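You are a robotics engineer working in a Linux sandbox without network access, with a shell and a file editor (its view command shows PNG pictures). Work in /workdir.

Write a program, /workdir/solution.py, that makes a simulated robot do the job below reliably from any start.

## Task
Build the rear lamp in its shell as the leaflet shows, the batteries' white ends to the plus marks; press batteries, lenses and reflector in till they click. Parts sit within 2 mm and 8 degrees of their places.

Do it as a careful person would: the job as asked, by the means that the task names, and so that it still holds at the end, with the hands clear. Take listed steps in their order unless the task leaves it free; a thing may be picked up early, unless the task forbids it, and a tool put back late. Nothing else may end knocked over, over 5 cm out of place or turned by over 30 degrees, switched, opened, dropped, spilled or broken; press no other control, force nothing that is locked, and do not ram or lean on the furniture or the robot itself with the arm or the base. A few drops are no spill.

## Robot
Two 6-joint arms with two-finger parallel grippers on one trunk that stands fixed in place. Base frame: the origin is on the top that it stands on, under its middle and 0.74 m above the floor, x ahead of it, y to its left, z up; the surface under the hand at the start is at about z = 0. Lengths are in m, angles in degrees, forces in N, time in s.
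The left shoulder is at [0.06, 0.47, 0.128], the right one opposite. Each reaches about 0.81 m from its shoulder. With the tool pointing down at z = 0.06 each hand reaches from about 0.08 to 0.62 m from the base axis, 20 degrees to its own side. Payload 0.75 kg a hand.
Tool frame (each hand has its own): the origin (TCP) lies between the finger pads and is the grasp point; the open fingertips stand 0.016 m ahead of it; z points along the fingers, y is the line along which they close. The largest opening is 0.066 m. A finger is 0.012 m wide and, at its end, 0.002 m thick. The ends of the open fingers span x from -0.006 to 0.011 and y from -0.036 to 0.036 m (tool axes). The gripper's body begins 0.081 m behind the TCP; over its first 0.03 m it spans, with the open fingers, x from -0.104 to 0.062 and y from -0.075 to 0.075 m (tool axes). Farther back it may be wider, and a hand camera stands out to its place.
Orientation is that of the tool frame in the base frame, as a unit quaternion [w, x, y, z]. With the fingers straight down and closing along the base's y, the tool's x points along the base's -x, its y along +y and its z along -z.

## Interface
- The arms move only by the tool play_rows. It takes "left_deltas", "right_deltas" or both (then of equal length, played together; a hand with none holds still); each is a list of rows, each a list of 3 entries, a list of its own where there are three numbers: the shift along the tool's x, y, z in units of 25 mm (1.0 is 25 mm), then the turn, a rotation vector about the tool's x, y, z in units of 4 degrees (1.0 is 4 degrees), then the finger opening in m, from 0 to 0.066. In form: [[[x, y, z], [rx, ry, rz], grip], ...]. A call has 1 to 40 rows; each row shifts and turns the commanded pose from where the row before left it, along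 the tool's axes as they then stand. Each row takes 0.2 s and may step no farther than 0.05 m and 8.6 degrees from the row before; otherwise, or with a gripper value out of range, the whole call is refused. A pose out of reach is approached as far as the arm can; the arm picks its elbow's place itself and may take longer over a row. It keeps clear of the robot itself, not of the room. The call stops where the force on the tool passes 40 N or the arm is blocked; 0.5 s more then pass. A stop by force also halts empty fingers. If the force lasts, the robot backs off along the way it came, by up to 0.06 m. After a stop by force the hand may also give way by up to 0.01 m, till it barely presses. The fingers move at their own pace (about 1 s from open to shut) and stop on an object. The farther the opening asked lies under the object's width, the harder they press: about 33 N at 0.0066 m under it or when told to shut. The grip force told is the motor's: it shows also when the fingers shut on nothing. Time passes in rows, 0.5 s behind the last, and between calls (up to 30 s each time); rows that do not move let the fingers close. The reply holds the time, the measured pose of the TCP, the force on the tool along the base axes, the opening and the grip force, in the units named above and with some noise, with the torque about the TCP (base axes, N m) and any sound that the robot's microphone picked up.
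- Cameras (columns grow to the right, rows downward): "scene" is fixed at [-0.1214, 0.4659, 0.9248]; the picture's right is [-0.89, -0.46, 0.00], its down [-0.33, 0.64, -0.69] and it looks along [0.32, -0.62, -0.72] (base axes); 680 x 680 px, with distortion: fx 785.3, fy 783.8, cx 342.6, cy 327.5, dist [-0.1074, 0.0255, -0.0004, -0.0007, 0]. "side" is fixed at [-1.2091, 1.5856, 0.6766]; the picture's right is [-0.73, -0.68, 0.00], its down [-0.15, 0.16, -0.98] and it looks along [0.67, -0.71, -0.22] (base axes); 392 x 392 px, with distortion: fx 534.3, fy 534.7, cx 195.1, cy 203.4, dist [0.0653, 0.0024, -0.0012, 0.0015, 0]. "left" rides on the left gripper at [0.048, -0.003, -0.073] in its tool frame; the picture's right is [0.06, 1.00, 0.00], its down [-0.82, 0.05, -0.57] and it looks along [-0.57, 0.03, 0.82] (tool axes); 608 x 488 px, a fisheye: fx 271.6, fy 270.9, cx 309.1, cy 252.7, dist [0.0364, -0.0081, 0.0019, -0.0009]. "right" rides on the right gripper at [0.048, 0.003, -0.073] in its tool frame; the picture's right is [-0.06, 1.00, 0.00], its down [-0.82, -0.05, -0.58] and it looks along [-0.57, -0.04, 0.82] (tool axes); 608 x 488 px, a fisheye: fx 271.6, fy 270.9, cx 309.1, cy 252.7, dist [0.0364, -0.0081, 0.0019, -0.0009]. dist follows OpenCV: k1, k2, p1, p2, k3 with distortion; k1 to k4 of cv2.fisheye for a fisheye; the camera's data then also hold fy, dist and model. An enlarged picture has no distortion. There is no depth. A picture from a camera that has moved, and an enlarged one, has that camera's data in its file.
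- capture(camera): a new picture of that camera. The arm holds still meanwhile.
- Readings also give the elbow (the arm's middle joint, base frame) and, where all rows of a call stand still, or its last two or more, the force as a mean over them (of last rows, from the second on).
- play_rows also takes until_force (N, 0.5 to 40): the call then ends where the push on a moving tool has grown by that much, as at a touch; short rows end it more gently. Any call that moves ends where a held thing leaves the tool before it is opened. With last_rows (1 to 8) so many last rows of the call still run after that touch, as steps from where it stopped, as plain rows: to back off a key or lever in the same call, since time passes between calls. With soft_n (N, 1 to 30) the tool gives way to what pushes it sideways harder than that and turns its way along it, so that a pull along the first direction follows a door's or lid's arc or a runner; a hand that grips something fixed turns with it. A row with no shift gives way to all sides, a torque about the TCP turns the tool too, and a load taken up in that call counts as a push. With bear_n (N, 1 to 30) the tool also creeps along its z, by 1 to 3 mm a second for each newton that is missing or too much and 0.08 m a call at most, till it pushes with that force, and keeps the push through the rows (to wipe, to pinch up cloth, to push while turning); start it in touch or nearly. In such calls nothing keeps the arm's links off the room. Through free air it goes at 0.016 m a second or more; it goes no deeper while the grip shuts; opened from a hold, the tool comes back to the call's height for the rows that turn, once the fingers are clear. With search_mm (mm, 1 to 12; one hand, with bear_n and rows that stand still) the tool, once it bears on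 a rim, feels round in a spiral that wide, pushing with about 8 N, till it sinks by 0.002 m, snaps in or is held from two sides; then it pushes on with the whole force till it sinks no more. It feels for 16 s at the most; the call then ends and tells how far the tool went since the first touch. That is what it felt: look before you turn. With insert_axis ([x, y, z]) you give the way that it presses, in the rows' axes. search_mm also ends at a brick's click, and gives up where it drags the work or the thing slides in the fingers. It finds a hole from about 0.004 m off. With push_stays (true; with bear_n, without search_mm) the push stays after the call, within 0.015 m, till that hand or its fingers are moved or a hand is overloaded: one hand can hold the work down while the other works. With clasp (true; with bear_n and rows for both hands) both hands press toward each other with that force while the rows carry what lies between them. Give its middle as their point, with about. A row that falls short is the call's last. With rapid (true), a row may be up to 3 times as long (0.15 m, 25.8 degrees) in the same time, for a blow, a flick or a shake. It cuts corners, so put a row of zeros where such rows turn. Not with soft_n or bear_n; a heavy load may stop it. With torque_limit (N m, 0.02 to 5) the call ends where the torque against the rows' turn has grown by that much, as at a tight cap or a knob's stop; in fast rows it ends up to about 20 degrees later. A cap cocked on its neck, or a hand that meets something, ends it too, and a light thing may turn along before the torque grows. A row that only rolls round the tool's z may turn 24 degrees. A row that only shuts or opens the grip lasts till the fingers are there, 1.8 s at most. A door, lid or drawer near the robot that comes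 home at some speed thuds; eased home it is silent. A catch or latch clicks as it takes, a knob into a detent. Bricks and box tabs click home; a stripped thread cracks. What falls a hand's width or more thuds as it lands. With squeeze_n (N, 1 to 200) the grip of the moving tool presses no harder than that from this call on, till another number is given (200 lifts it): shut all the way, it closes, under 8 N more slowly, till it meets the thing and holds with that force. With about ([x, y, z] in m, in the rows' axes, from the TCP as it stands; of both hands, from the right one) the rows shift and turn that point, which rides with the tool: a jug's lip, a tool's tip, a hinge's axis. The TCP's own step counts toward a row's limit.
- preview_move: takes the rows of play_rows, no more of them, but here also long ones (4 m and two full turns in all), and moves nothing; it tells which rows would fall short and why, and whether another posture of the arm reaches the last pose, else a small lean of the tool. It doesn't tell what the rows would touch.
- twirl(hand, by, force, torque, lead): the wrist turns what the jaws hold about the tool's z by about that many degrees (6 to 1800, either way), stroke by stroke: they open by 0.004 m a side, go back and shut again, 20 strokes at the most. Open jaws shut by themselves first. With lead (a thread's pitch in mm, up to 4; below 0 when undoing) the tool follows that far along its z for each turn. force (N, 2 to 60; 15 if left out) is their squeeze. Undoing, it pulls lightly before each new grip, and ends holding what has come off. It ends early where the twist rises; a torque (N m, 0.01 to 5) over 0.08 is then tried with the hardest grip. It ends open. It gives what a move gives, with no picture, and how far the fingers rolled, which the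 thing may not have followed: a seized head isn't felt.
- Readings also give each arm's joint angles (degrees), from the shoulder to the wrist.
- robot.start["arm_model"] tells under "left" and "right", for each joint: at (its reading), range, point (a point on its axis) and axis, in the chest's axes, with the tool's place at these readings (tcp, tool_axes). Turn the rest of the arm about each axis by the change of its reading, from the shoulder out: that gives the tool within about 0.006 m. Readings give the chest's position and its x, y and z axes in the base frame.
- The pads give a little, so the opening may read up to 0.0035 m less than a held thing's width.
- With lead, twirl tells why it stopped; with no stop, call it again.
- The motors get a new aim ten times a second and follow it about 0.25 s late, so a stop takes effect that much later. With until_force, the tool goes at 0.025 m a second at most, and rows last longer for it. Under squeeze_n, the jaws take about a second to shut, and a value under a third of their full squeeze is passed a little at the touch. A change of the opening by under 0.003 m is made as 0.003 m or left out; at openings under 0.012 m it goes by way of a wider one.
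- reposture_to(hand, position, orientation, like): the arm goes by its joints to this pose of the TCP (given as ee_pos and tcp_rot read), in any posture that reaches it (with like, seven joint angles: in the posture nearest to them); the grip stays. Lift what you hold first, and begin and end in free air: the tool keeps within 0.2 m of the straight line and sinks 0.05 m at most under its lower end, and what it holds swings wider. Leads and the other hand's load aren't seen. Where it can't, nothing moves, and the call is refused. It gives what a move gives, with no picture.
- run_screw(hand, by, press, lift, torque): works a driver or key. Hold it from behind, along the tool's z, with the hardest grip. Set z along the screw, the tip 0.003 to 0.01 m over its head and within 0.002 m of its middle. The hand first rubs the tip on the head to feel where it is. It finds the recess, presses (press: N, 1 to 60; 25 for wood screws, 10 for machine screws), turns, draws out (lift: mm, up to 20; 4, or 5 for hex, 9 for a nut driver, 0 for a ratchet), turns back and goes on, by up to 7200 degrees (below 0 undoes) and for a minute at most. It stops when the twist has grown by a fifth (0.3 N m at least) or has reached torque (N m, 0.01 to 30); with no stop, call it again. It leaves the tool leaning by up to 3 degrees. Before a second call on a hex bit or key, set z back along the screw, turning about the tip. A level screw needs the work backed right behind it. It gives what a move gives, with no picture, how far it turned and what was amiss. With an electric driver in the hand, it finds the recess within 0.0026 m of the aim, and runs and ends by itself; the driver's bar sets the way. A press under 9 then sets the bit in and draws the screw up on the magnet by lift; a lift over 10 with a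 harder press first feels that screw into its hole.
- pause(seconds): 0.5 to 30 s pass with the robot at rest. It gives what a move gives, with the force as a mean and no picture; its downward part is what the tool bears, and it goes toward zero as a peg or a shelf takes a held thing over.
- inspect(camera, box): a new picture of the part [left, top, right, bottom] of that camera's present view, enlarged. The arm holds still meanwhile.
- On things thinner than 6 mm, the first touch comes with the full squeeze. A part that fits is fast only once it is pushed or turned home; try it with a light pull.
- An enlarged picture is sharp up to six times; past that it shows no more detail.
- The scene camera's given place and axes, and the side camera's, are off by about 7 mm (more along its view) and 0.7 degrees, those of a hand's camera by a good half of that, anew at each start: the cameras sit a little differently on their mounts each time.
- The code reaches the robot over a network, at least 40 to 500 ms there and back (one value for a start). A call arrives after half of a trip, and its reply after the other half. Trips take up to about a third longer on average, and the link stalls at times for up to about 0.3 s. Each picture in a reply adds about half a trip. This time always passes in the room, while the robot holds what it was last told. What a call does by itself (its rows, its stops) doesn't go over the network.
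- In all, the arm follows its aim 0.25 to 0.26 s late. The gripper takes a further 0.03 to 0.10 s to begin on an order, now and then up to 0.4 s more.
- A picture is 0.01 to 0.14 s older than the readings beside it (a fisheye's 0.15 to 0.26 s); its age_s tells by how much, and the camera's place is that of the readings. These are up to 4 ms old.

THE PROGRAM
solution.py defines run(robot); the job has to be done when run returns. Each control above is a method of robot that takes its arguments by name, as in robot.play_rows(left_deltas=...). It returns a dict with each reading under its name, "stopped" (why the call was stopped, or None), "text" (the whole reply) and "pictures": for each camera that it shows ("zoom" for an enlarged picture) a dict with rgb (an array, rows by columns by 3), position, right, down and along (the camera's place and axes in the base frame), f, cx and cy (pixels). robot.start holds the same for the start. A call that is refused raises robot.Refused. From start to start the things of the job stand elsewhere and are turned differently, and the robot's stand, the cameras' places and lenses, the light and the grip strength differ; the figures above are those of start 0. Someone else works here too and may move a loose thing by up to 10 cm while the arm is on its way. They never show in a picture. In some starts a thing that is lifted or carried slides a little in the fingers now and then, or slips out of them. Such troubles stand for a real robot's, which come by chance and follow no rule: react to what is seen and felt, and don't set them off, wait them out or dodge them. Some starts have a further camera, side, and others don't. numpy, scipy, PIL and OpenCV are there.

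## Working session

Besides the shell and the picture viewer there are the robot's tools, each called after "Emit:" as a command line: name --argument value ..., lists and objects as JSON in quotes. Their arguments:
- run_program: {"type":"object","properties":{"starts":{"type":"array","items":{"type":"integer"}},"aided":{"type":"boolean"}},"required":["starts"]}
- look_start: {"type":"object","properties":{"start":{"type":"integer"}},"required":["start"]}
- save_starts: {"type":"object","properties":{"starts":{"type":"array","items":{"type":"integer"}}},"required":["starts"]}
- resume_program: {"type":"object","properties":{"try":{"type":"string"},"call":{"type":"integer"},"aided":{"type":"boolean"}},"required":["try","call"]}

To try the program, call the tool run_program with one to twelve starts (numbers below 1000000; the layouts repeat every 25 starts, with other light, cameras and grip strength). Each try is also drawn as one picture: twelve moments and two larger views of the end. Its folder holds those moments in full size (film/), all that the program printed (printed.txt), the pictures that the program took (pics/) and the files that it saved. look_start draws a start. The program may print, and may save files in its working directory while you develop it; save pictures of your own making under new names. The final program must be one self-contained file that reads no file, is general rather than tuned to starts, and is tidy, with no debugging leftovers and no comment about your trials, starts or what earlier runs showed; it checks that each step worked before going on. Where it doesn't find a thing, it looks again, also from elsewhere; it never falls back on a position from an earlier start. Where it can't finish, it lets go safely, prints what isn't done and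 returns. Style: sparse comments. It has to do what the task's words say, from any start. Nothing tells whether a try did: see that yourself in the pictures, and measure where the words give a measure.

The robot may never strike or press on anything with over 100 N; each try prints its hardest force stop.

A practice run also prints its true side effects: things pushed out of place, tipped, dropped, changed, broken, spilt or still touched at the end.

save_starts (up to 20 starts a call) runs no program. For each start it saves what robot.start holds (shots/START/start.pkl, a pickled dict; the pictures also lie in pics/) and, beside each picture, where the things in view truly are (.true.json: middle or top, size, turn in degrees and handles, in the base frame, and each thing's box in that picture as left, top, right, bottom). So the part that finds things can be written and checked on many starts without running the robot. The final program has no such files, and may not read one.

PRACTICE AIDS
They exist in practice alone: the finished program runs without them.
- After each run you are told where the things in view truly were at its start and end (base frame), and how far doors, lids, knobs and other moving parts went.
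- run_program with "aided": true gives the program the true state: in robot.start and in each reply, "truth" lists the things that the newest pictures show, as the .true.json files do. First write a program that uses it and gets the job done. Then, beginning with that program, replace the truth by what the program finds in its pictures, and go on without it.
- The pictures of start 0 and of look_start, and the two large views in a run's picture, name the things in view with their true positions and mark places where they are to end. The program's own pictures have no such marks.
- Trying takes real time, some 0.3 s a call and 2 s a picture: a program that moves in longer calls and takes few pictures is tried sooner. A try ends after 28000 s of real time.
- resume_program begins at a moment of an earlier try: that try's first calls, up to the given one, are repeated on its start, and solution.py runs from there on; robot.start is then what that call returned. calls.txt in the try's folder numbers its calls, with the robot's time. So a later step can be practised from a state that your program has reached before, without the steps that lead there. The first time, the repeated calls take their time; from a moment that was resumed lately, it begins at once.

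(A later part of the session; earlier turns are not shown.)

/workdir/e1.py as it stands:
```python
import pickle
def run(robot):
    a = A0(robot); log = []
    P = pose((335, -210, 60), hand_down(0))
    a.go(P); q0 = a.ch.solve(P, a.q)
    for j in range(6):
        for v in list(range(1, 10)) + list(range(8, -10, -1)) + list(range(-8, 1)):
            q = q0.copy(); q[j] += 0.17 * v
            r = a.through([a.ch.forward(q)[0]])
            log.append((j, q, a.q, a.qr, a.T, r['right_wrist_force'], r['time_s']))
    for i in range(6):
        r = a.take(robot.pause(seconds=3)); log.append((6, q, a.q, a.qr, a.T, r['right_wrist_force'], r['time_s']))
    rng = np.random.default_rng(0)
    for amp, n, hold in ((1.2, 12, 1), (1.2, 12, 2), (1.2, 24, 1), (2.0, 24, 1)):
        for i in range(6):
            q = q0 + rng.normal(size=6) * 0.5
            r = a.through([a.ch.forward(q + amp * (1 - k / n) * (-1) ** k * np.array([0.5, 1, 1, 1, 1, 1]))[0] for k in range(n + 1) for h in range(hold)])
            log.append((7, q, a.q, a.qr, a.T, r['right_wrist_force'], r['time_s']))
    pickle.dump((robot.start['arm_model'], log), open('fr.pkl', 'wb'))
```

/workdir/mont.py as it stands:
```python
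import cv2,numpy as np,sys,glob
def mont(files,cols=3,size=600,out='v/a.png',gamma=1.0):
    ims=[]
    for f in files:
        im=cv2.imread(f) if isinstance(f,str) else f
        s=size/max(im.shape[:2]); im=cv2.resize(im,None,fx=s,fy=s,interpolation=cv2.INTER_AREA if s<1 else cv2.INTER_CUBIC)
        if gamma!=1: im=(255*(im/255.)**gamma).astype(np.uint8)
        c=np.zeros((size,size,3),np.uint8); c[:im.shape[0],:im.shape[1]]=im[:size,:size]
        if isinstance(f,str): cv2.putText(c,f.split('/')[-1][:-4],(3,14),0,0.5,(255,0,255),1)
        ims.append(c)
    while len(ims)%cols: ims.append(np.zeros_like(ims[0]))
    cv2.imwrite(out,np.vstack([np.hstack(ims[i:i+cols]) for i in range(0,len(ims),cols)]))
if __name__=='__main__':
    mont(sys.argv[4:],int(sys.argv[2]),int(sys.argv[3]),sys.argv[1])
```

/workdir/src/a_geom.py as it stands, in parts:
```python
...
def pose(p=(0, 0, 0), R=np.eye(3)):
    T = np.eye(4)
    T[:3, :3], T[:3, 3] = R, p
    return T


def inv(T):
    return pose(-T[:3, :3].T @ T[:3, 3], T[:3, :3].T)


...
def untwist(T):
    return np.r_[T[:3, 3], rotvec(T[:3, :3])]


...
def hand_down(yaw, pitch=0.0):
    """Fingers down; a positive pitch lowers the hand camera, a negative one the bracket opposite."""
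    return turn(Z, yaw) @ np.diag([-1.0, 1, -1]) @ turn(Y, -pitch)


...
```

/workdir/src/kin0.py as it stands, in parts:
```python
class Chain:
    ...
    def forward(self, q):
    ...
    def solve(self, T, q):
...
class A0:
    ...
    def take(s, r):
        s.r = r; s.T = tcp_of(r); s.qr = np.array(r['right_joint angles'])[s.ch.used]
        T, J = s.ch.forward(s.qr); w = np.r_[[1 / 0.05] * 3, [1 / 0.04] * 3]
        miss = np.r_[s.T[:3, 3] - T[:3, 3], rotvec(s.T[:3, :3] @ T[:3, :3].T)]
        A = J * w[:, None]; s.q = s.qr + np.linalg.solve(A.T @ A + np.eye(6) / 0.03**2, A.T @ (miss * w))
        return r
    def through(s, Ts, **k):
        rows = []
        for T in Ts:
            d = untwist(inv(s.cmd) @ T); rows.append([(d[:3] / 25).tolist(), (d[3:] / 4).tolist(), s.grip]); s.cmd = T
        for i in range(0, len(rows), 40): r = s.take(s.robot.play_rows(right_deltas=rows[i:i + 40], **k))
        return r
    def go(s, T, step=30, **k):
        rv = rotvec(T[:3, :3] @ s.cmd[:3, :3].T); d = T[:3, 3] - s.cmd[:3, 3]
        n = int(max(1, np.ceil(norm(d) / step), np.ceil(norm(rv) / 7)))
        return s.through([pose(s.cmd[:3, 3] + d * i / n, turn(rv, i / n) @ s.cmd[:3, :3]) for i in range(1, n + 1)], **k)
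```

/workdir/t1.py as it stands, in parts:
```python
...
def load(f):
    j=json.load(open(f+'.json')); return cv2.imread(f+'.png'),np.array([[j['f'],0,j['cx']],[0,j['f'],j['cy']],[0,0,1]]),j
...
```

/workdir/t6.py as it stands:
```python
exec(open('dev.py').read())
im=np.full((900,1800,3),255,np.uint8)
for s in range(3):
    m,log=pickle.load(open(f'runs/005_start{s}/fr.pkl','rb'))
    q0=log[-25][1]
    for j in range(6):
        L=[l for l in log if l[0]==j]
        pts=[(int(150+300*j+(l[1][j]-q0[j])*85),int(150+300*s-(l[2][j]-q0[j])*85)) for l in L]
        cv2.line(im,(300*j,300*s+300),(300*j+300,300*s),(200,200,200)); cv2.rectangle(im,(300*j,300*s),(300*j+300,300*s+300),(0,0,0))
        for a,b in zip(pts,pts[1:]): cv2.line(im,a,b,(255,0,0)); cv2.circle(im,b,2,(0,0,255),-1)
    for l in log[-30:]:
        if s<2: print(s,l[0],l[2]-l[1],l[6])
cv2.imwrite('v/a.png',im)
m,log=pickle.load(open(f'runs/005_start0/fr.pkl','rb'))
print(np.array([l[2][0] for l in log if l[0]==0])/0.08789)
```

View /workdir/v/a.png

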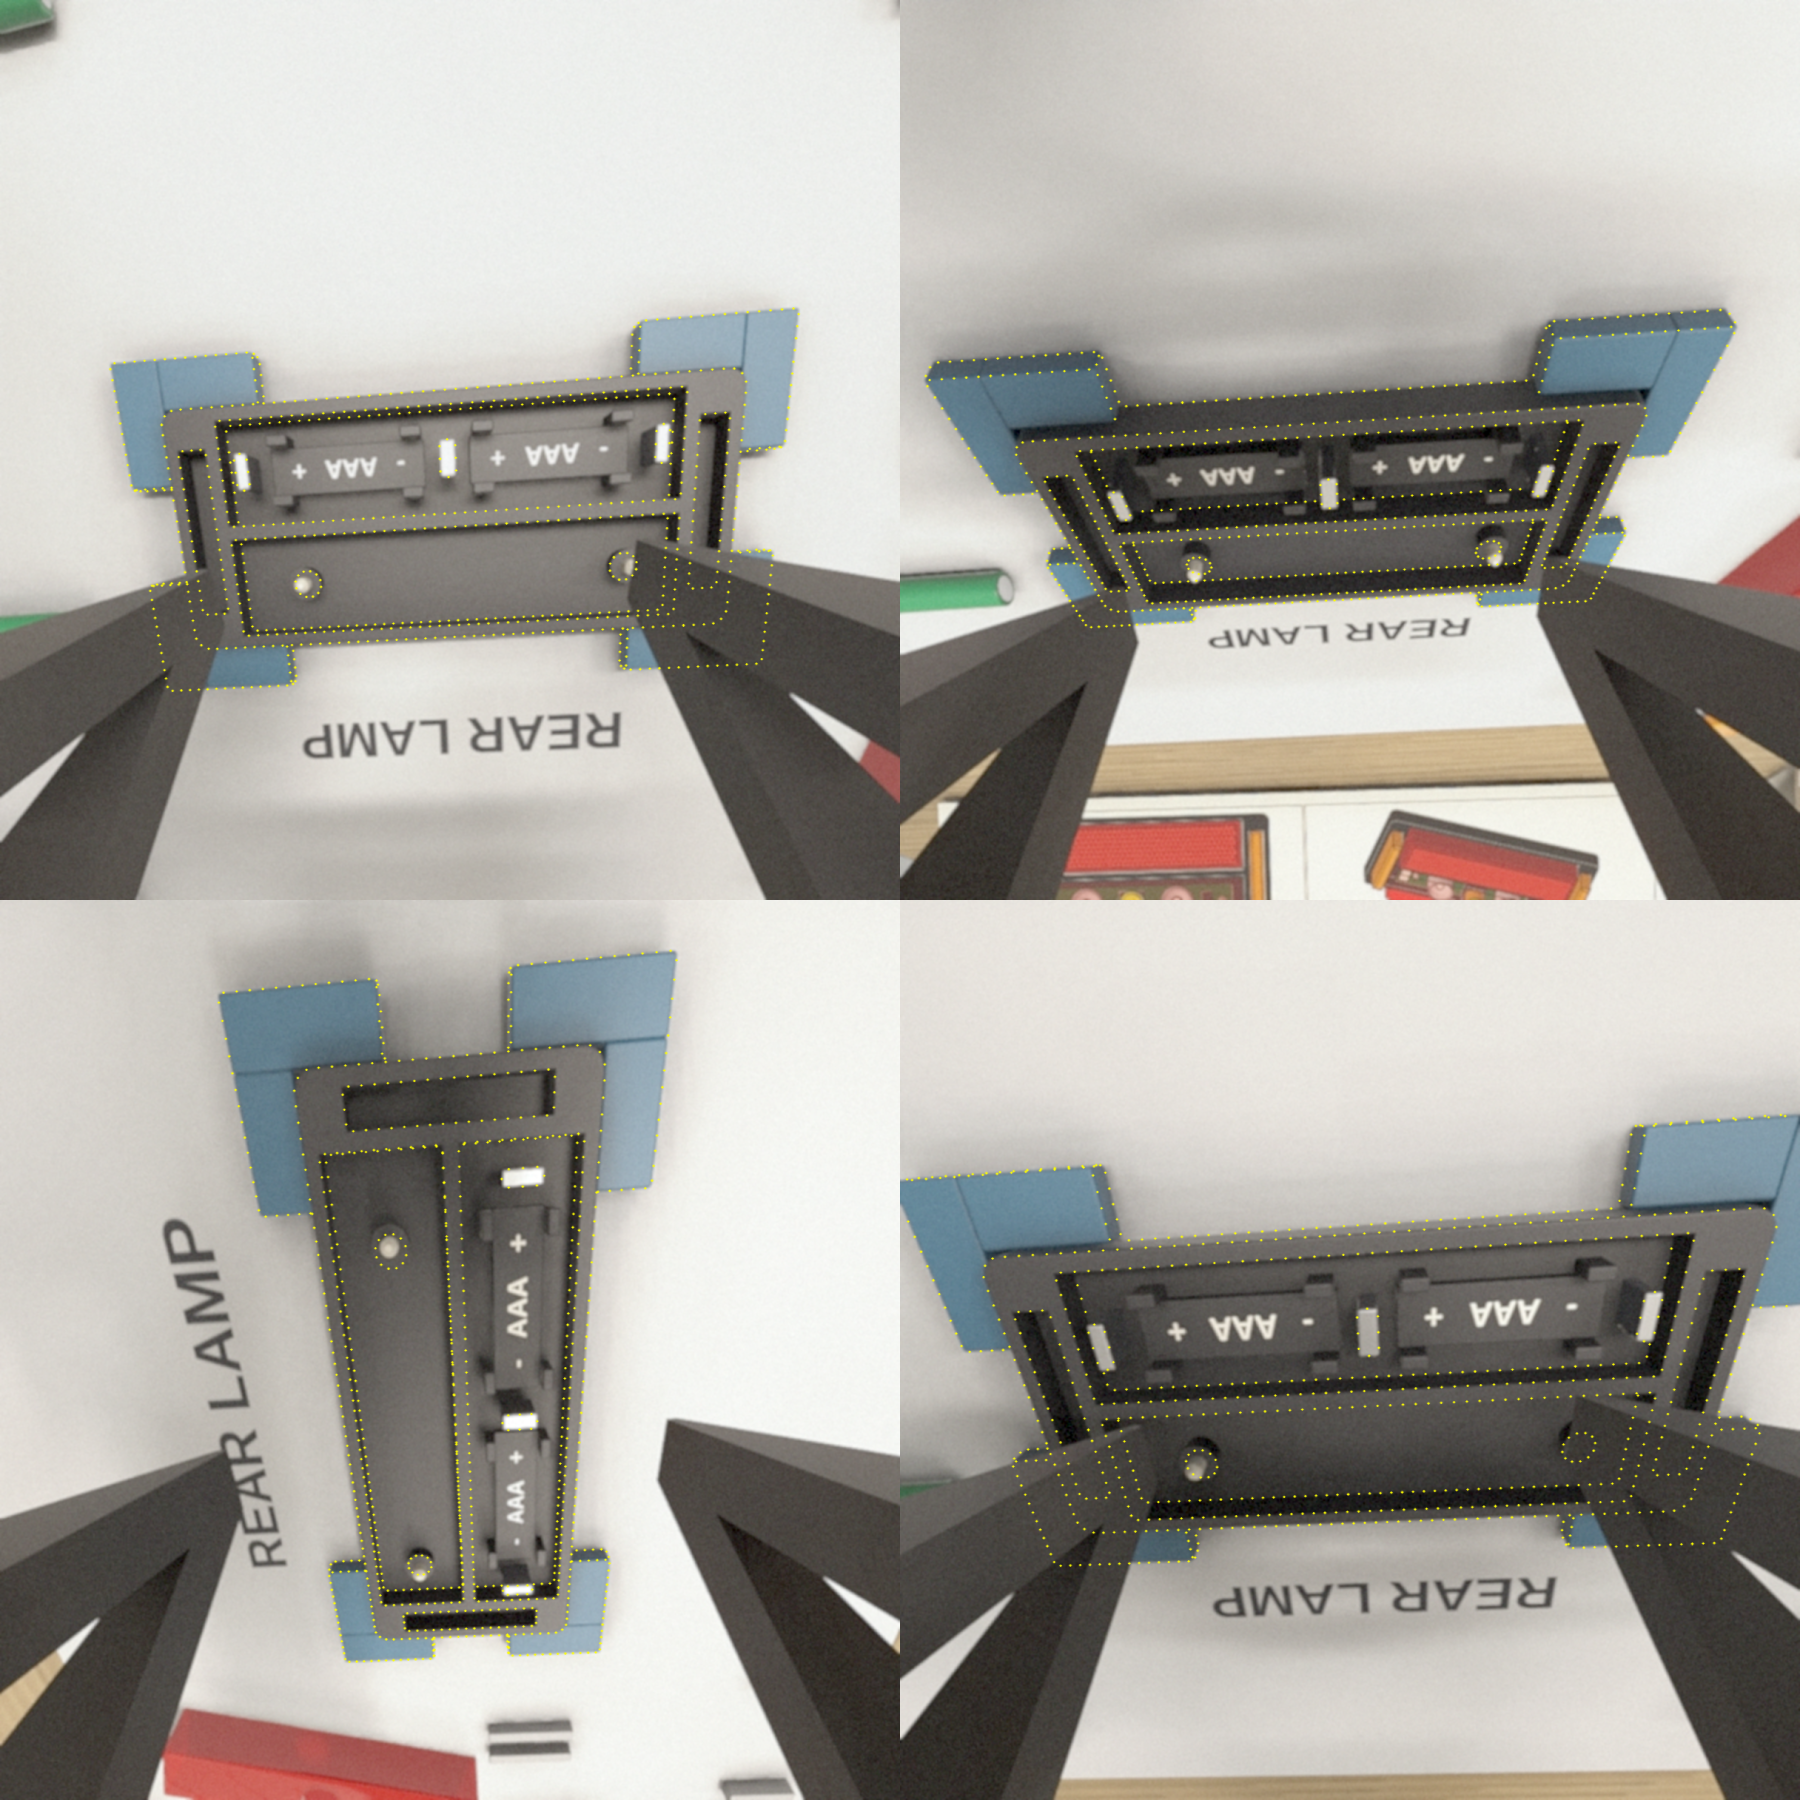

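```bash
cd /workdir; python3 - <<'EOF'
s=open('e1.py').read()
s=s.replace("((1.2, 12, 1), (1.2, 12, 2), (1.2, 24, 1), (2.0, 24, 1))","((1.0, 12, 1), (1.0, 12, 2), (1.0, 24, 1), (1.0, 6, 2))").replace("range(1, 10)) + list(range(8, -10, -1)) + list(range(-8, 1))","range(1, 8)) + list(range(6, -8, -1)) + list(range(-6, 1))").replace('0.17 * v','0.2 * v')
s+='''
    a.go(pose((240, -180, 50), hand_down(0))); log = []
    for g in (0.066, 0.045, 0.025, 0.012, 0.0):
        a.grip = g; a.through([a.cmd] * 6)
        r = dict(a.r)
        log.append((r, [robot.inspect(camera='right', box=b)['pictures']['zoom'] for b in ([180, 150, 440, 410], [250, 170, 370, 290])]))
    pickle.dump(log, open('fing.pkl', 'wb'))
'''
open('e1.py','w').write(s)
EOF
cat src/a_geom.py src/kin0.py e1.py > solution.py; rm v/a.png
```

```text
(no output)
```

Emit:
run_program --starts '[0,2]' --aided true

```text
start 0: the program ran to its end; ended at 289 s after 215 calls; force stops 0; side effects: none; picture: runs/006_start0/film.png
truly, at the start (base frame, m): circuit board middle [0.253, -0.012, 0.013], turned -26.0 degrees; mirror cup middle [0.438, -0.322, 0.009], turned 26.0 degrees; mirror cup middle [0.179, -0.326, 0.005], turned 88.0 degrees; lamp button middle [0.076, -0.182, 0.006], turned -29.0 degrees; battery middle [0.219, -0.313, 0.009], turned -84.0 degrees; side lens middle [0.474, -0.04, 0.006], turned 0.0 degrees; battery middle [0.353, -0.329, 0.009], turned -89.0 degrees; side lens middle [0.297, -0.357, 0.007], turned -84.0 degrees; lamp lens middle [0.385, -0.08, 0.015], turned -17.0 degrees; reflector middle [0.146, -0.24, 0.011], turned -67.0 degrees; new jockey wheel middle [0.238, 0.355, 0.015], turned -90.0 degrees; lamp shell middle [0.33, -0.21,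 0.012], turned -90.0 degrees; cage plate middle [0.44, 0.222, 0.014], turned -90.0 degrees; new jockey wheel middle [0.238, 0.27, 0.015], turned -90.0 degrees; leaflet middle [0.629, 0.25, 0.133], turned -90.0 degrees; folded orange t-shirt middle [0.122, -0.713, 0.052], turned -180.0 degrees
truly, at the end (base frame, m): circuit board middle [0.253, -0.012, 0.013], turned -26.0 degrees; mirror cup middle [0.179, -0.326, 0.005], turned 88.0 degrees; lamp button middle [0.076, -0.182, 0.006], turned -29.0 degrees; battery middle [0.219, -0.313, 0.009], turned -84.0 degrees; side lens middle [0.474, -0.04, 0.006], turned 0.0 degrees; side lens middle [0.297, -0.357, 0.007], turned -84.0 degrees; lamp lens middle [0.385, -0.08, 0.015], turned -17.0 degrees; reflector middle [0.146, -0.24, 0.011], turned -67.0 degrees; lamp shell middle [0.33, -0.21, 0.012], turned -90.0 degrees; scrap tray middle [0.295, 0.082, 0.011], turned -90.0 degrees; new jockey wheel middle [0.238, 0.355, 0.015], turned -90.0 degrees; worn jockey wheel middle [0.47, 0.053, 0.003], turned -90.0 degrees; cage plate middle [0.44, 0.222, 0.014], turned -90.0 degrees; new jockey wheel middle [0.238, 0.27, 0.015], turned -90.0 degrees; leaflet middle [0.629, 0.25, 0.133], turned -90.0 degrees; thumb nut middle [0.222, 0.188, 0.013], turned -90.0 degrees

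start 2: the program ran to its end; ended at 279 s after 215 calls; force stops 0; side effects: none; picture: runs/006_start2/film.png
truly, at the start (base frame, m): circuit board middle [0.082, -0.211, 0.006], turned 137.0 degrees; mirror cup middle [0.443, -0.344, 0.009], turned -110.0 degrees; mirror cup middle [0.283, -0.39, 0.009], turned 85.0 degrees; lamp button middle [0.26, -0.136, 0.01], turned -77.0 degrees; battery middle [0.218, -0.355, 0.014], turned -90.0 degrees; side lens middle [0.254, -0.024, 0.007], turned -104.0 degrees; battery middle [0.373, -0.366, 0.009], turned -92.0 degrees; side lens middle [0.418, -0.226, 0.007], turned 38.0 degrees; lamp lens middle [0.128, -0.045, 0.011], turned 144.0 degrees; reflector middle [0.413, -0.091, 0.015], turned 117.0 degrees; new jockey wheel middle [0.238, 0.355, 0.015], turned -90.0 degrees; cage plate middle [0.44, 0.222, 0.014], turned -90.0 degrees; new jockey wheel middle [0.238, 0.27, 0.015], turned -90.0 degrees; leaflet middle [0.629, 0.25, 0.133], turned -90.0 degrees; thumb nut middle [0.277, 0.188, 0.013], turned -90.0 degrees; lamp shell middle [0.33, -0.21, 0.012], turned -90.0 degrees
truly, at the end (base frame, m): circuit board middle [0.082, -0.211, 0.006], turned 137.0 degrees; mirror cup middle [0.443, -0.344, 0.009], turned -110.0 degrees; mirror cup middle [0.283, -0.39, 0.009], turned 85.0 degrees; lamp button middle [0.26, -0.136, 0.01], turned -77.0 degrees; battery middle [0.218, -0.355, 0.014], turned -90.0 degrees; side lens middle [0.254, -0.024, 0.007], turned -104.0 degrees; battery middle [0.373, -0.366, 0.009], turned -92.0 degrees; side lens middle [0.418, -0.226, 0.007], turned 38.0 degrees; lamp lens middle [0.128, -0.045, 0.011], turned 144.0 degrees; reflector middle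 [0.413, -0.091, 0.015], turned 117.0 degrees; lamp shell middle [0.33, -0.21, 0.012], turned -90.0 degrees; new jockey wheel middle [0.238, 0.355, 0.015], turned -90.0 degrees; scrap tray middle [0.295, 0.082, 0.011], turned -90.0 degrees; cage plate middle [0.44, 0.222, 0.014], turned -90.0 degrees; new jockey wheel middle [0.238, 0.27, 0.015], turned -90.0 degrees; worn jockey wheel middle [0.47, 0.053, 0.003], turned -90.0 degrees
```

```bash
cd /workdir; sed -i 's/005_start{s}/006_start{2*s}/; s/005_start0/006_start0/; s/range(3)/range(2)/; s/(900,1800,3)/(600,1800,3)/' t6.py; python3 t6.py
```

```text
0 6 [ 0.01  0.47 -0.13 -0.5   0.1  -0.33] 147.9
0 6 [ 0.    0.47 -0.13 -0.49  0.1  -0.3 ] 151.5
0 6 [ 0.    0.46 -0.09 -0.51  0.04 -0.23] 155.2
0 6 [-0.    0.46 -0.1  -0.51  0.04 -0.23] 158.8
0 6 [-0.    0.45 -0.1  -0.51  0.05 -0.23] 162.4
0 6 [-0.    0.45 -0.1  -0.51  0.05 -0.23] 166.1
0 7 [-0.    0.74 -0.36 -0.45  0.16  0.08] 169.3
0 7 [ 0.08  0.59 -0.2  -0.48  0.21  0.45] 172.5
0 7 [-0.09  0.9  -0.16 -0.34  0.29  0.03] 175.8
0 7 [-0.13  0.48 -0.26 -0.53  0.17  0.11] 179.0
0 7 [-0.05  0.94 -0.33 -0.36  0.23 -0.03] 182.2
0 7 [ 0.04  0.97 -0.31 -0.49 -0.07  0.28] 185.5
0 7 [-0.15  0.68 -0.01 -0.41  0.11 -0.01] 191.3
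0 7 [-0.03  0.62 -0.19 -0.48  0.21  0.36] 197.2
0 7 [-0.19  0.6  -0.19 -0.34  0.3  -0.38] 203.0
0 7 [ 0.02  0.91 -0.43 -0.49  0.1   0.27] 208.8
0 7 [-0.09  0.75 -0.28 -0.67  0.27  0.29] 214.7
0 7 [-0.07  0.77 -0.48 -0.4   0.2  -0.09] 220.5
0 7 [-0.03  0.86 -0.14 -0.41  0.02  0.16] 226.2
0 7 [-0.21  0.29 -0.06 -0.4   0.26  0.01] 231.8
0 7 [-0.11  0.79 -0.28 -0.4   0.15  0.22] 237.4
0 7 [-0.18  0.5  -0.21 -0.33  0.29 -0.05] 243.1
0 7 [-0.07  0.89 -0.34 -0.31  0.37  0.19] 248.7
0 7 [-0.07  0.95 -0.22 -0.36  0.35 -0.02] 254.4
0 7 [-0.1   0.53 -0.18 -0.53  0.21  0.23] 257.8
0 7 [-0.11  0.68 -0.16 -0.51  0.18  0.28] 261.2
0 7 [-0.09  0.58 -0.44 -0.43  0.28  0.24] 264.7
0 7 [ 0.05  0.96 -0.52 -0.32  0.22  0.11] 268.1
0 7 [-0.04  0.76 -0.27 -0.61  0.31  0.29] 271.5
0 7 [ 0.06  0.47 -0.47 -0.64  0.27  0.48] 275.0
1 6 [-0.09  0.29 -0.05 -0.25  0.12 -0.22] 140.3
1 6 [-0.13  0.29 -0.04 -0.21  0.12 -0.19] 143.8
1 6 [-0.13  0.28 -0.01 -0.21  0.08 -0.19] 147.4
1 6 [-0.16  0.29 -0.02 -0.14  0.11 -0.22] 151.0
1 6 [-0.17  0.28 -0.02 -0.14  0.09 -0.16] 154.6
1 6 [-0.17  0.28 -0.02 -0.14  0.09 -0.16] 158.2
1 7 [-0.24  0.5  -0.1  -0.18  0.18  0.08] 161.4
1 7 [-0.17  0.21 -0.12 -0.32  0.22  0.04] 164.6
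1 7 [-0.01  0.76  0.21 -0.36 -0.1   0.04] 167.8
1 7 [-0.1   0.17 -0.   -0.22  0.12 -0.2 ] 170.9
1 7 [-0.12  0.64 -0.23 -0.46  0.3   0.08] 174.1
1 7 [-0.1   0.6   0.09 -0.49  0.2   0.17] 177.3
1 7 [ 0.05  0.53  0.06 -0.39  0.26  0.34] 183.1
1 7 [-0.01  0.49 -0.3  -0.38  0.24  0.34] 188.9
1 7 [-0.18  0.55  0.04 -0.34  0.3   0.05] 194.7
1 7 [-0.17  0.67 -0.2  -0.39  0.12  0.11] 200.5
1 7 [-0.27  0.76 -0.34 -0.31  0.24 -0.09] 206.3
1 7 [-0.11  0.62 -0.35 -0.43  0.26  0.05] 212.1
1 7 [-0.12  0.59 -0.22 -0.47  0.42  0.23] 217.7
1 7 [-0.2   0.45 -0.29 -0.31  0.38  0.12] 223.3
1 7 [-0.13  0.77 -0.11 -0.49  0.24  0.3 ] 228.9
1 7 [-0.07  0.39 -0.44 -0.37  0.38  0.35] 234.5
1 7 [-0.09  0.73 -0.13 -0.22  0.44 -0.14] 240.1
1 7 [-0.01  0.82 -0.23 -0.5   0.52  0.17] 245.7
1 7 [-0.01  0.58 -0.18 -0.27  0.23  0.16] 249.1
1 7 [ 0.04  0.34  0.2  -0.41 -0.14  0.08] 252.5
1 7 [-0.09  0.69 -0.25 -0.54  0.02  0.34] 255.9
1 7 [-0.    0.55 -0.22 -0.29  0.11 -0.14] 259.3
1 7 [ 0.04  0.56 -0.37 -0.35  0.2   0.18] 262.7
1 7 [-0.09  0.36 -0.06 -0.45  0.2   0.17] 266.1
[491.51 494.37 499.12 501.27 503.52 503.66 506.8  507.65 506.92 503.91 503.86 500.53 497.26 495.87 492.93 489.51 489.49 486.19 483.84 480.51 477.29 477.2  481.48 481.91
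 483.66 486.38 490.47 492.5 ]
```

View /workdir/v/a.png

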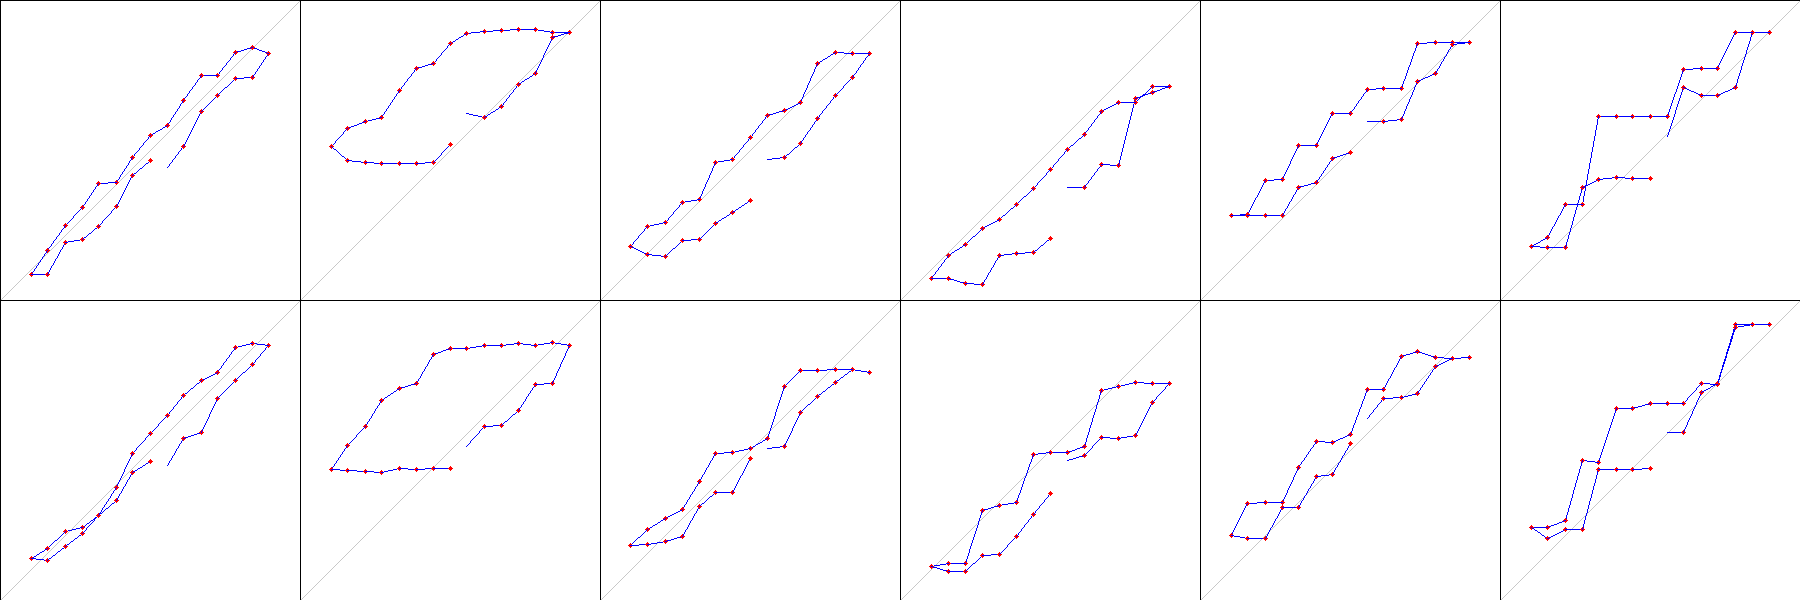

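```bash
cd /workdir; cat > e1.py <<'EOF'
import pickle
def run(robot):
    a = A0(robot); log = []
    P = pose((335, -210, 60), hand_down(0))
    a.go(P); q0 = a.ch.solve(P, a.q); fk = lambda q: a.ch.forward(q)[0]
    rng = np.random.default_rng(0)
    for mode, (dl, n) in enumerate(((1.2, 1), (1.2, 6), (2.5, 3))):
        for i in range(14):
            q = q0 + (rng.normal(size=6) * 0.15 if i > 4 else 0); d = np.array([1, -1.5, 1, 1, -1, 1]) * dl
            r = a.through([fk(q + d / 2), fk(q + d), fk(q + d), fk(q + d)] + [fk(q + d * (1 - k / n)) for k in range(1, n + 1)])
            log.append((mode, q, a.q))
    mid = np.array([0.05, -0.7, 0.2, 0.45, -0.25, -0.15])
    for j in (0, 2, 4):
        for amp in (0.3, 0.45, 0.6, 0.8):
            for sg in (1, 1, 1, -1, -1, -1):
                was = a.q.copy(); c = was + mid; p = c.copy(); p[j] += sg * amp
                a.through([fk(c), fk(p), fk(c)]); log.append((10 + j, sg * amp, a.q - was))
    pickle.dump(log, open('fr.pkl', 'wb'))
EOF
cat src/a_geom.py src/kin0.py e1.py > solution.py; rm v/a.png
```

```text
(no output)
```

Emit:
run_program --starts '[2]' --aided true

```text
start 2: the program ran to its end; ended at 176 s after 115 calls; force stops 0; side effects: none; picture: runs/007_start2/film.png
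truly, at the start (base frame, m): circuit board middle [0.082, -0.211, 0.006], turned 137.0 degrees; mirror cup middle [0.443, -0.344, 0.009], turned -110.0 degrees; mirror cup middle [0.283, -0.39, 0.009], turned 85.0 degrees; lamp button middle [0.26, -0.136, 0.01], turned -77.0 degrees; battery middle [0.218, -0.355, 0.014], turned -90.0 degrees; side lens middle [0.254, -0.024, 0.007], turned -104.0 degrees; battery middle [0.373, -0.366, 0.009], turned -92.0 degrees; side lens middle [0.418, -0.226, 0.007], turned 38.0 degrees; lamp lens middle [0.128, -0.045, 0.011], turned 144.0 degrees; reflector middle [0.413, -0.091, 0.015], turned 117.0 degrees; new jockey wheel middle [0.238, 0.355, 0.015], turned -90.0 degrees; cage plate middle [0.44, 0.222, 0.014], turned -90.0 degrees; new jockey wheel middle [0.238, 0.27, 0.015], turned -90.0 degrees; leaflet middle [0.629, 0.25, 0.133], turned -90.0 degrees; thumb nut middle [0.277, 0.188, 0.013], turned -90.0 degrees; lamp shell middle [0.33, -0.21, 0.012], turned -90.0 degrees
truly, at the end (base frame, m): circuit board middle [0.082, -0.211, 0.006], turned 137.0 degrees; mirror cup middle [0.443, -0.344, 0.009], turned -110.0 degrees; mirror cup middle [0.283, -0.39, 0.009], turned 85.0 degrees; lamp button middle [0.26, -0.136, 0.01], turned -77.0 degrees; battery middle [0.218, -0.355, 0.014], turned -90.0 degrees; side lens middle [0.254, -0.024, 0.007], turned -104.0 degrees; battery middle [0.373, -0.366, 0.009], turned -92.0 degrees; side lens middle [0.418, -0.226, 0.007], turned 38.0 degrees; lamp lens middle [0.128, -0.045, 0.011], turned 144.0 degrees; reflector middle [0.413, -0.091, 0.015], turned 117.0 degrees; leaflet middle [0.603, -0.259, 0.133], turned -97.0 degrees; lamp shell middle [0.33,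 -0.21, 0.012], turned -90.0 degrees; new jockey wheel middle [0.238, 0.355, 0.015], turned -90.0 degrees; cage plate middle [0.44, 0.222, 0.014], turned -90.0 degrees; new jockey wheel middle [0.238, 0.27, 0.015], turned -90.0 degrees; leaflet middle [0.629, 0.25, 0.133], turned -90.0 degrees
```

```bash
cd /workdir; cat > t6.py <<'EOF'
exec(open('dev.py').read())
log=pickle.load(open('runs/007_start2/fr.pkl','rb'))
for m in range(3):
    e=np.array([l[2]-l[1] for l in log if l[0]==m]); print(m,'same',e[:5].mean(0),e[:5].std(0),'varied',e[5:].mean(0),e[5:].std(0))
for j in (0,2,4):
    L=[l for l in log if l[0]==10+j]
    print(j,np.array([l[2][j] for l in L]).reshape(4,6), 'others',np.array([np.delete(l[2],j) for l in L]).std(0))
L=pickle.load(open('runs/006_start0/fing.pkl','rb'))
print([l[0]['right_width'] for l in L])
mont([L[i][1][k]['rgb'][...,::-1] for i,k in ((0,0),(2,0),(4,0),(2,1),(3,1),(4,1))],3,608,gamma=0.5)
EOF
python3 t6.py
```

```text
0 same [-0.   -0.44  0.45 -0.14 -0.09  0.35] [0.05 0.08 0.23 0.05 0.34 0.05] varied [-0.04 -0.38  0.55 -0.21 -0.2   0.23] [0.1  0.11 0.15 0.13 0.2  0.17]
1 same [-0.15 -0.27  0.55 -0.14 -0.31 -0.08] [0.04 0.1  0.12 0.08 0.14 0.11] varied [-0.34 -0.29  0.76 -0.08 -0.58 -0.18] [0.08 0.13 0.1  0.14 0.08 0.11]
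2 same [-0.55 -0.26  0.88 -0.02 -0.7  -0.28] [0.07 0.15 0.2  0.16 0.13 0.18] varied [-0.55 -0.22  0.76 -0.08 -0.65 -0.21] [0.11 0.1  0.15 0.14 0.14 0.12]
0 [[-0.44 -0.5  -0.41 -0.68 -0.7  -0.8 ]
 [-0.44 -0.38 -0.36 -0.76 -0.87 -0.81]
 [-0.58 -0.45 -0.41 -0.66 -0.65 -0.75]
 [-0.31 -0.45 -0.55 -0.94 -0.82 -0.52]] others [0.03 0.08 0.16 0.09 0.18]
2 [[ 0.14  0.11  0.26 -0.02  0.06 -0.  ]
 [ 0.27  0.28  0.22  0.02 -0.01 -0.01]
 [ 0.21  0.17  0.52 -0.03  0.09  0.13]
 [ 0.34  0.54  0.45  0.05 -0.07 -0.1 ]] others [0.09 0.03 0.26 0.14 0.22]
4 [[-0.07 -0.18  0.08 -0.17 -0.02 -0.42]
 [ 0.04 -0.    0.01 -0.14 -0.48 -0.32]
 [ 0.15 -0.14 -0.28 -0.2  -0.26 -0.18]
 [ 0.11  0.28  0.   -0.28 -0.39 -0.24]] others [0.09 0.02 0.03 0.15 0.27]
[0.0661, 0.0448, 0.0251, 0.0122, 0.0]
```

View /workdir/v/a.png

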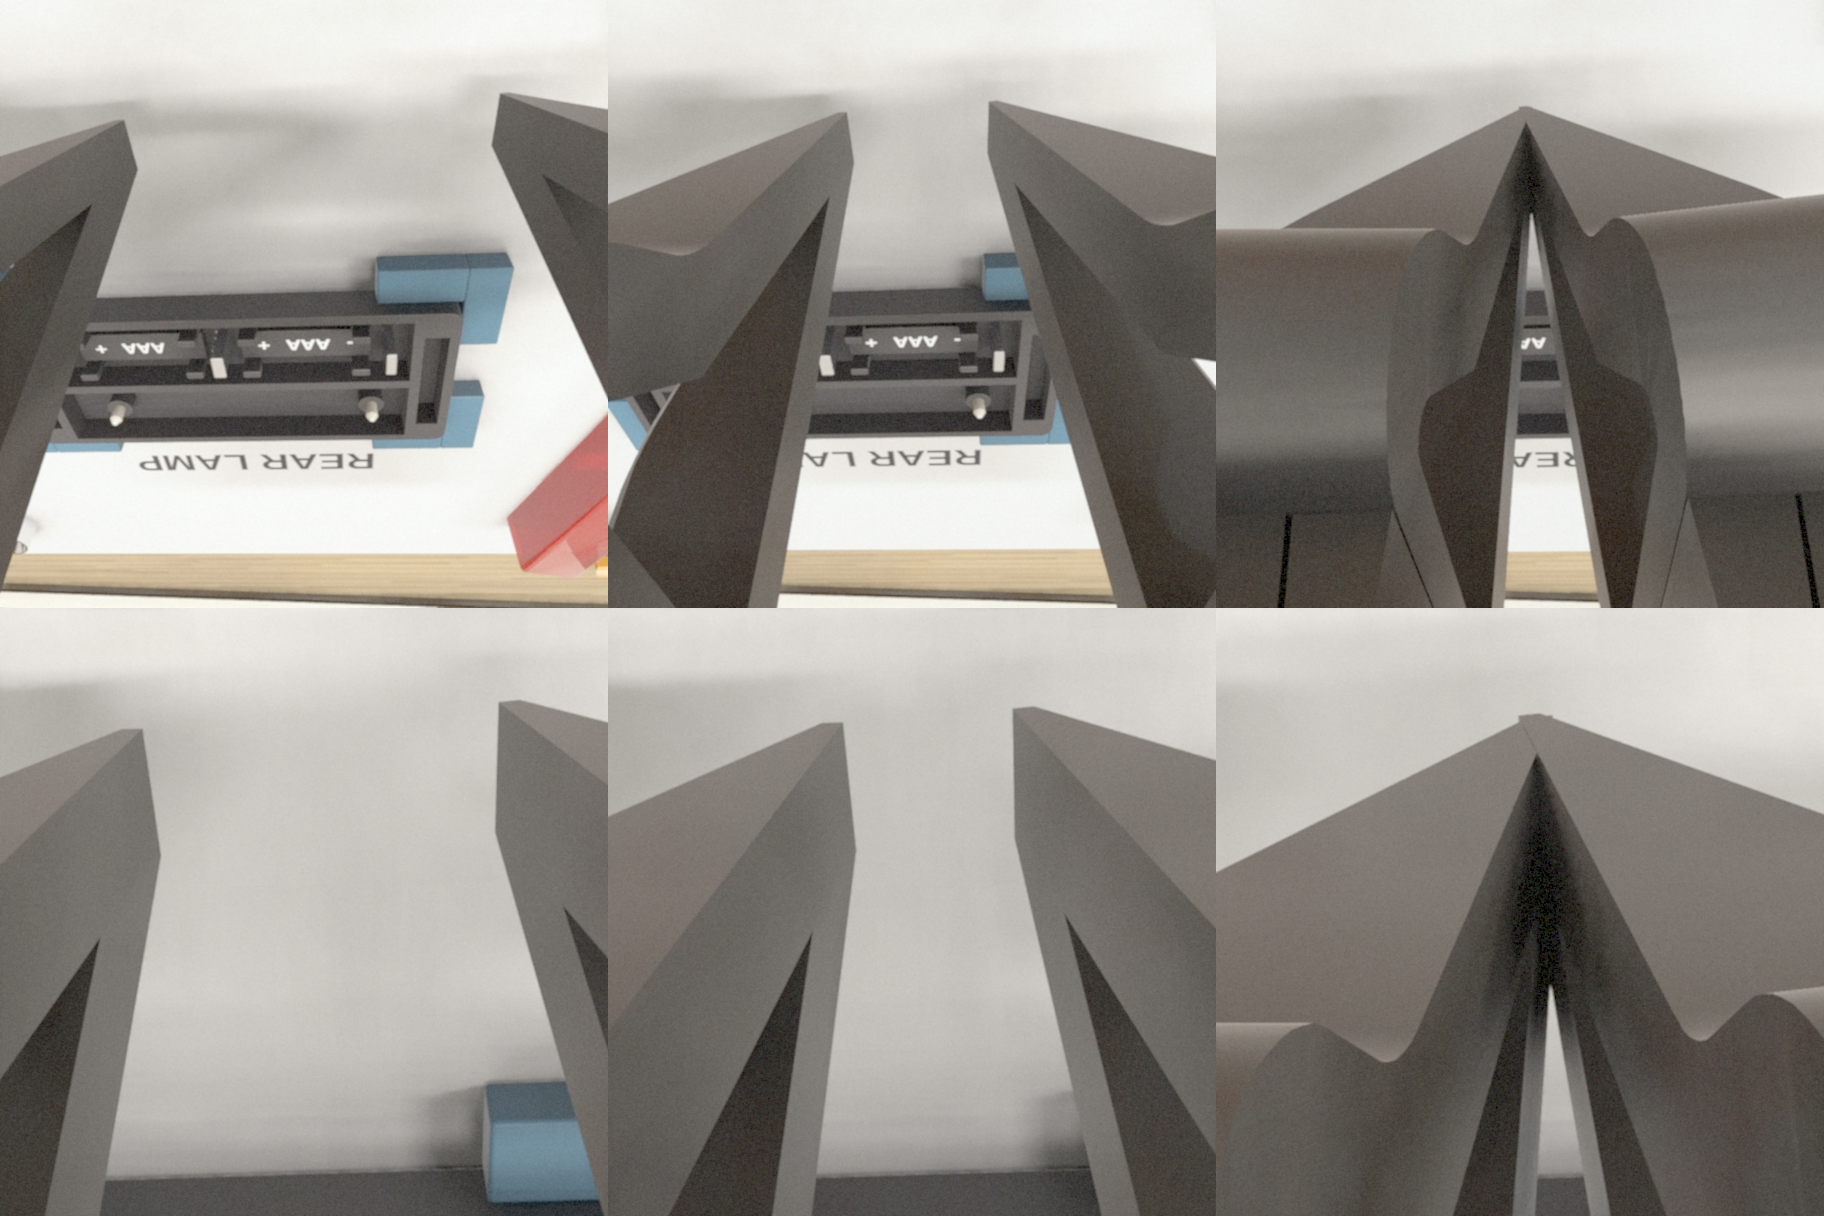

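```bash
cd /workdir; cat > e1.py <<'EOF'
def run(robot):
    np.set_printoptions(precision=2, suppress=True)
    a = A0(robot)
    P = pose((335, -210, 100), hand_down(0))
    a.go(P)
    def raw(name, rows):
        T = a.T; a.take(robot.play_rows(right_deltas=[[list(map(float, s)), list(map(float, t)), 0.066] for s, t in rows])); print(name, untwist(inv(T) @ a.T), a.r['time_s'])
    o = (0, 0, 0)
    raw('pre', [((0, .1, 0), o)] * 2)
    for v in (0.004, 0.004, 0.0149, 0.0151, 0.0004, 0.0004, 0.0004):
        raw(f'y {v*25*40:.2f}', [((0, v, 0), o)] * 40)
    raw('pre', [(o, (0, 0, .5))] * 2)
    for v in (0.014, 0.014, 0.004, 0.004, 0.004):
        raw(f'rz {v*4*40:.2f}', [(o, (0, 0, v))] * 40)
    for i in range(2):
        raw('loop', [((1, 0, 0), (0, 0, 2)), (o, (0, 0, -2)), ((-1, 0, 0), o)] * 8)
    for i in range(2):
        raw('loop2', [((0, 0, -1), (1, 1, 0)), (o, (-1, -1, 0)), ((0, 0, 1), o)] * 8)
    for i in range(12): raw('rest', [(o, o)])
    for i in range(3):
        raw('loop3', [((0, 0.6, 0), o)] + [((0, -0.1, 0), o)] * 6 + [((0, 0.6, 0), o)] + [((0, -0.1, 0), o)] * 6)
EOF
cat src/a_geom.py src/kin0.py e1.py > solution.py
```

```text
(no output)
```

Emit:
run_program --starts '[2]' --aided true

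```text
start 2: the program ran to its end; ended at 149 s after 34 calls; force stops 0; side effects: none; picture: runs/008_start2/film.png
truly, at the start (base frame, m): circuit board middle [0.082, -0.211, 0.006], turned 137.0 degrees; mirror cup middle [0.443, -0.344, 0.009], turned -110.0 degrees; mirror cup middle [0.283, -0.39, 0.009], turned 85.0 degrees; lamp button middle [0.26, -0.136, 0.01], turned -77.0 degrees; battery middle [0.218, -0.355, 0.014], turned -90.0 degrees; side lens middle [0.254, -0.024, 0.007], turned -104.0 degrees; battery middle [0.373, -0.366, 0.009], turned -92.0 degrees; side lens middle [0.418, -0.226, 0.007], turned 38.0 degrees; lamp lens middle [0.128, -0.045, 0.011], turned 144.0 degrees; reflector middle [0.413, -0.091, 0.015], turned 117.0 degrees; new jockey wheel middle [0.238, 0.355, 0.015], turned -90.0 degrees; cage plate middle [0.44, 0.222, 0.014], turned -90.0 degrees; new jockey wheel middle [0.238, 0.27, 0.015], turned -90.0 degrees; leaflet middle [0.629, 0.25, 0.133], turned -90.0 degrees; thumb nut middle [0.277, 0.188, 0.013], turned -90.0 degrees; lamp shell middle [0.33, -0.21, 0.012], turned -90.0 degrees
truly, at the end (base frame, m): circuit board middle [0.082, -0.211, 0.006], turned 137.0 degrees; mirror cup middle [0.443, -0.344, 0.009], turned -110.0 degrees; mirror cup middle [0.283, -0.39, 0.009], turned 85.0 degrees; lamp button middle [0.26, -0.136, 0.01], turned -77.0 degrees; battery middle [0.218, -0.355, 0.014], turned -90.0 degrees; side lens middle [0.254, -0.024, 0.007], turned -104.0 degrees; battery middle [0.373, -0.366, 0.009], turned -92.0 degrees; side lens middle [0.418, -0.226, 0.007], turned 38.0 degrees; lamp lens middle [0.128, -0.045, 0.011], turned 144.0 degrees; reflector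 middle [0.413, -0.091, 0.015], turned 117.0 degrees; lamp shell middle [0.33, -0.21, 0.012], turned -90.0 degrees; scrap tray middle [0.295, 0.082, 0.011], turned -90.0 degrees; worn jockey wheel middle [0.47, 0.053, 0.003], turned -90.0 degrees; leaflet middle [0.603, -0.259, 0.133], turned -97.0 degrees; new jockey wheel middle [0.238, 0.355, 0.015], turned -90.0 degrees; cage plate middle [0.44, 0.222, 0.014], turned -90.0 degrees
pre [-2.11  6.4   0.25 -0.11 -0.23  0.  ] 3.6
y 4.00 [-0.61  4.7  -0.12 -0.    0.    0.11] 12.2
y 4.00 [ 0.1   3.8   0.48  0.11 -0.    0.  ] 20.8
y 14.90 [-0.1  16.2   0.1   0.   -0.11  0.  ] 29.4
y 15.10 [-1.6  15.3   0.31 -0.    0.11 -0.11] 38.0
y 0.40 [-0.1   0.5  -0.5   0.   -0.11  0.  ] 46.5
y 0.40 [-0.2  0.4 -0.   0.   0.   0. ] 55.1
y 0.40 [-0.    0.1   0.3   0.11  0.    0.  ] 63.7
pre [-0.    0.3  -0.    0.   -0.21  4.24] 64.7
rz 2.24 [1.03 0.33 0.29 0.01 0.01 2.41] 73.3
rz 2.24 [0.33 0.27 0.4  0.02 0.24 1.84] 81.9
rz 0.64 [-0.   -0.   -0.1  -0.01 -0.11  0.91] 90.5
rz 0.64 [-0.02 -0.1   0.1   0.01  0.12  0.69] 99.1
rz 0.64 [-0.21 -0.07 -0.2   0.    0.    1.04] 107.7
loop [ 0.28 -1.69 -0.79  0.11 -0.01  0.57] 113.1
loop [ 1.25 -1.89 -0.28 -0.11  0.01  0.11] 118.6
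loop2 [-1.49  5.62 -0.04  0.13  0.1  -0.46] 124.0
loop2 [ 0.35 -1.28  1.11  0.    0.    0.  ] 129.4
rest [-0.14 -0.17  0.6  -0.    0.    0.11] 130.2
rest [ 0.1  -0.02  0.    0.    0.    0.  ] 130.9
rest [-0.02 -0.1   0.1   0.    0.    0.  ] 131.8
rest [ 0.1  -0.02  0.    0.   -0.   -0.11] 132.5
rest [0. 0. 0. 0. 0. 0.] 133.3
rest [0. 0. 0. 0. 0. 0.] 134.1
rest [0. 0. 0. 0. 0. 0.] 134.9
rest [ 0.1  -0.02  0.    0.    0.    0.  ] 135.7
rest [-0.02 -0.1   0.1   0.    0.    0.  ] 136.5
rest [0. 0. 0. 0. 0. 0.] 137.3
rest [0. 0. 0. 0. 0. 0.] 138.1
rest [ 0.1  -0.02  0.    0.    0.    0.  ] 138.9
loop3 [-0.22  0.5   5.29  0.73  0.39 -0.  ] 142.3
loop3 [-0.33  0.88 -0.22  0.    0.    0.  ] 145.7
loop3 [ 1.29 -0.66  0.23  0.    0.    0.  ] 149.1
```

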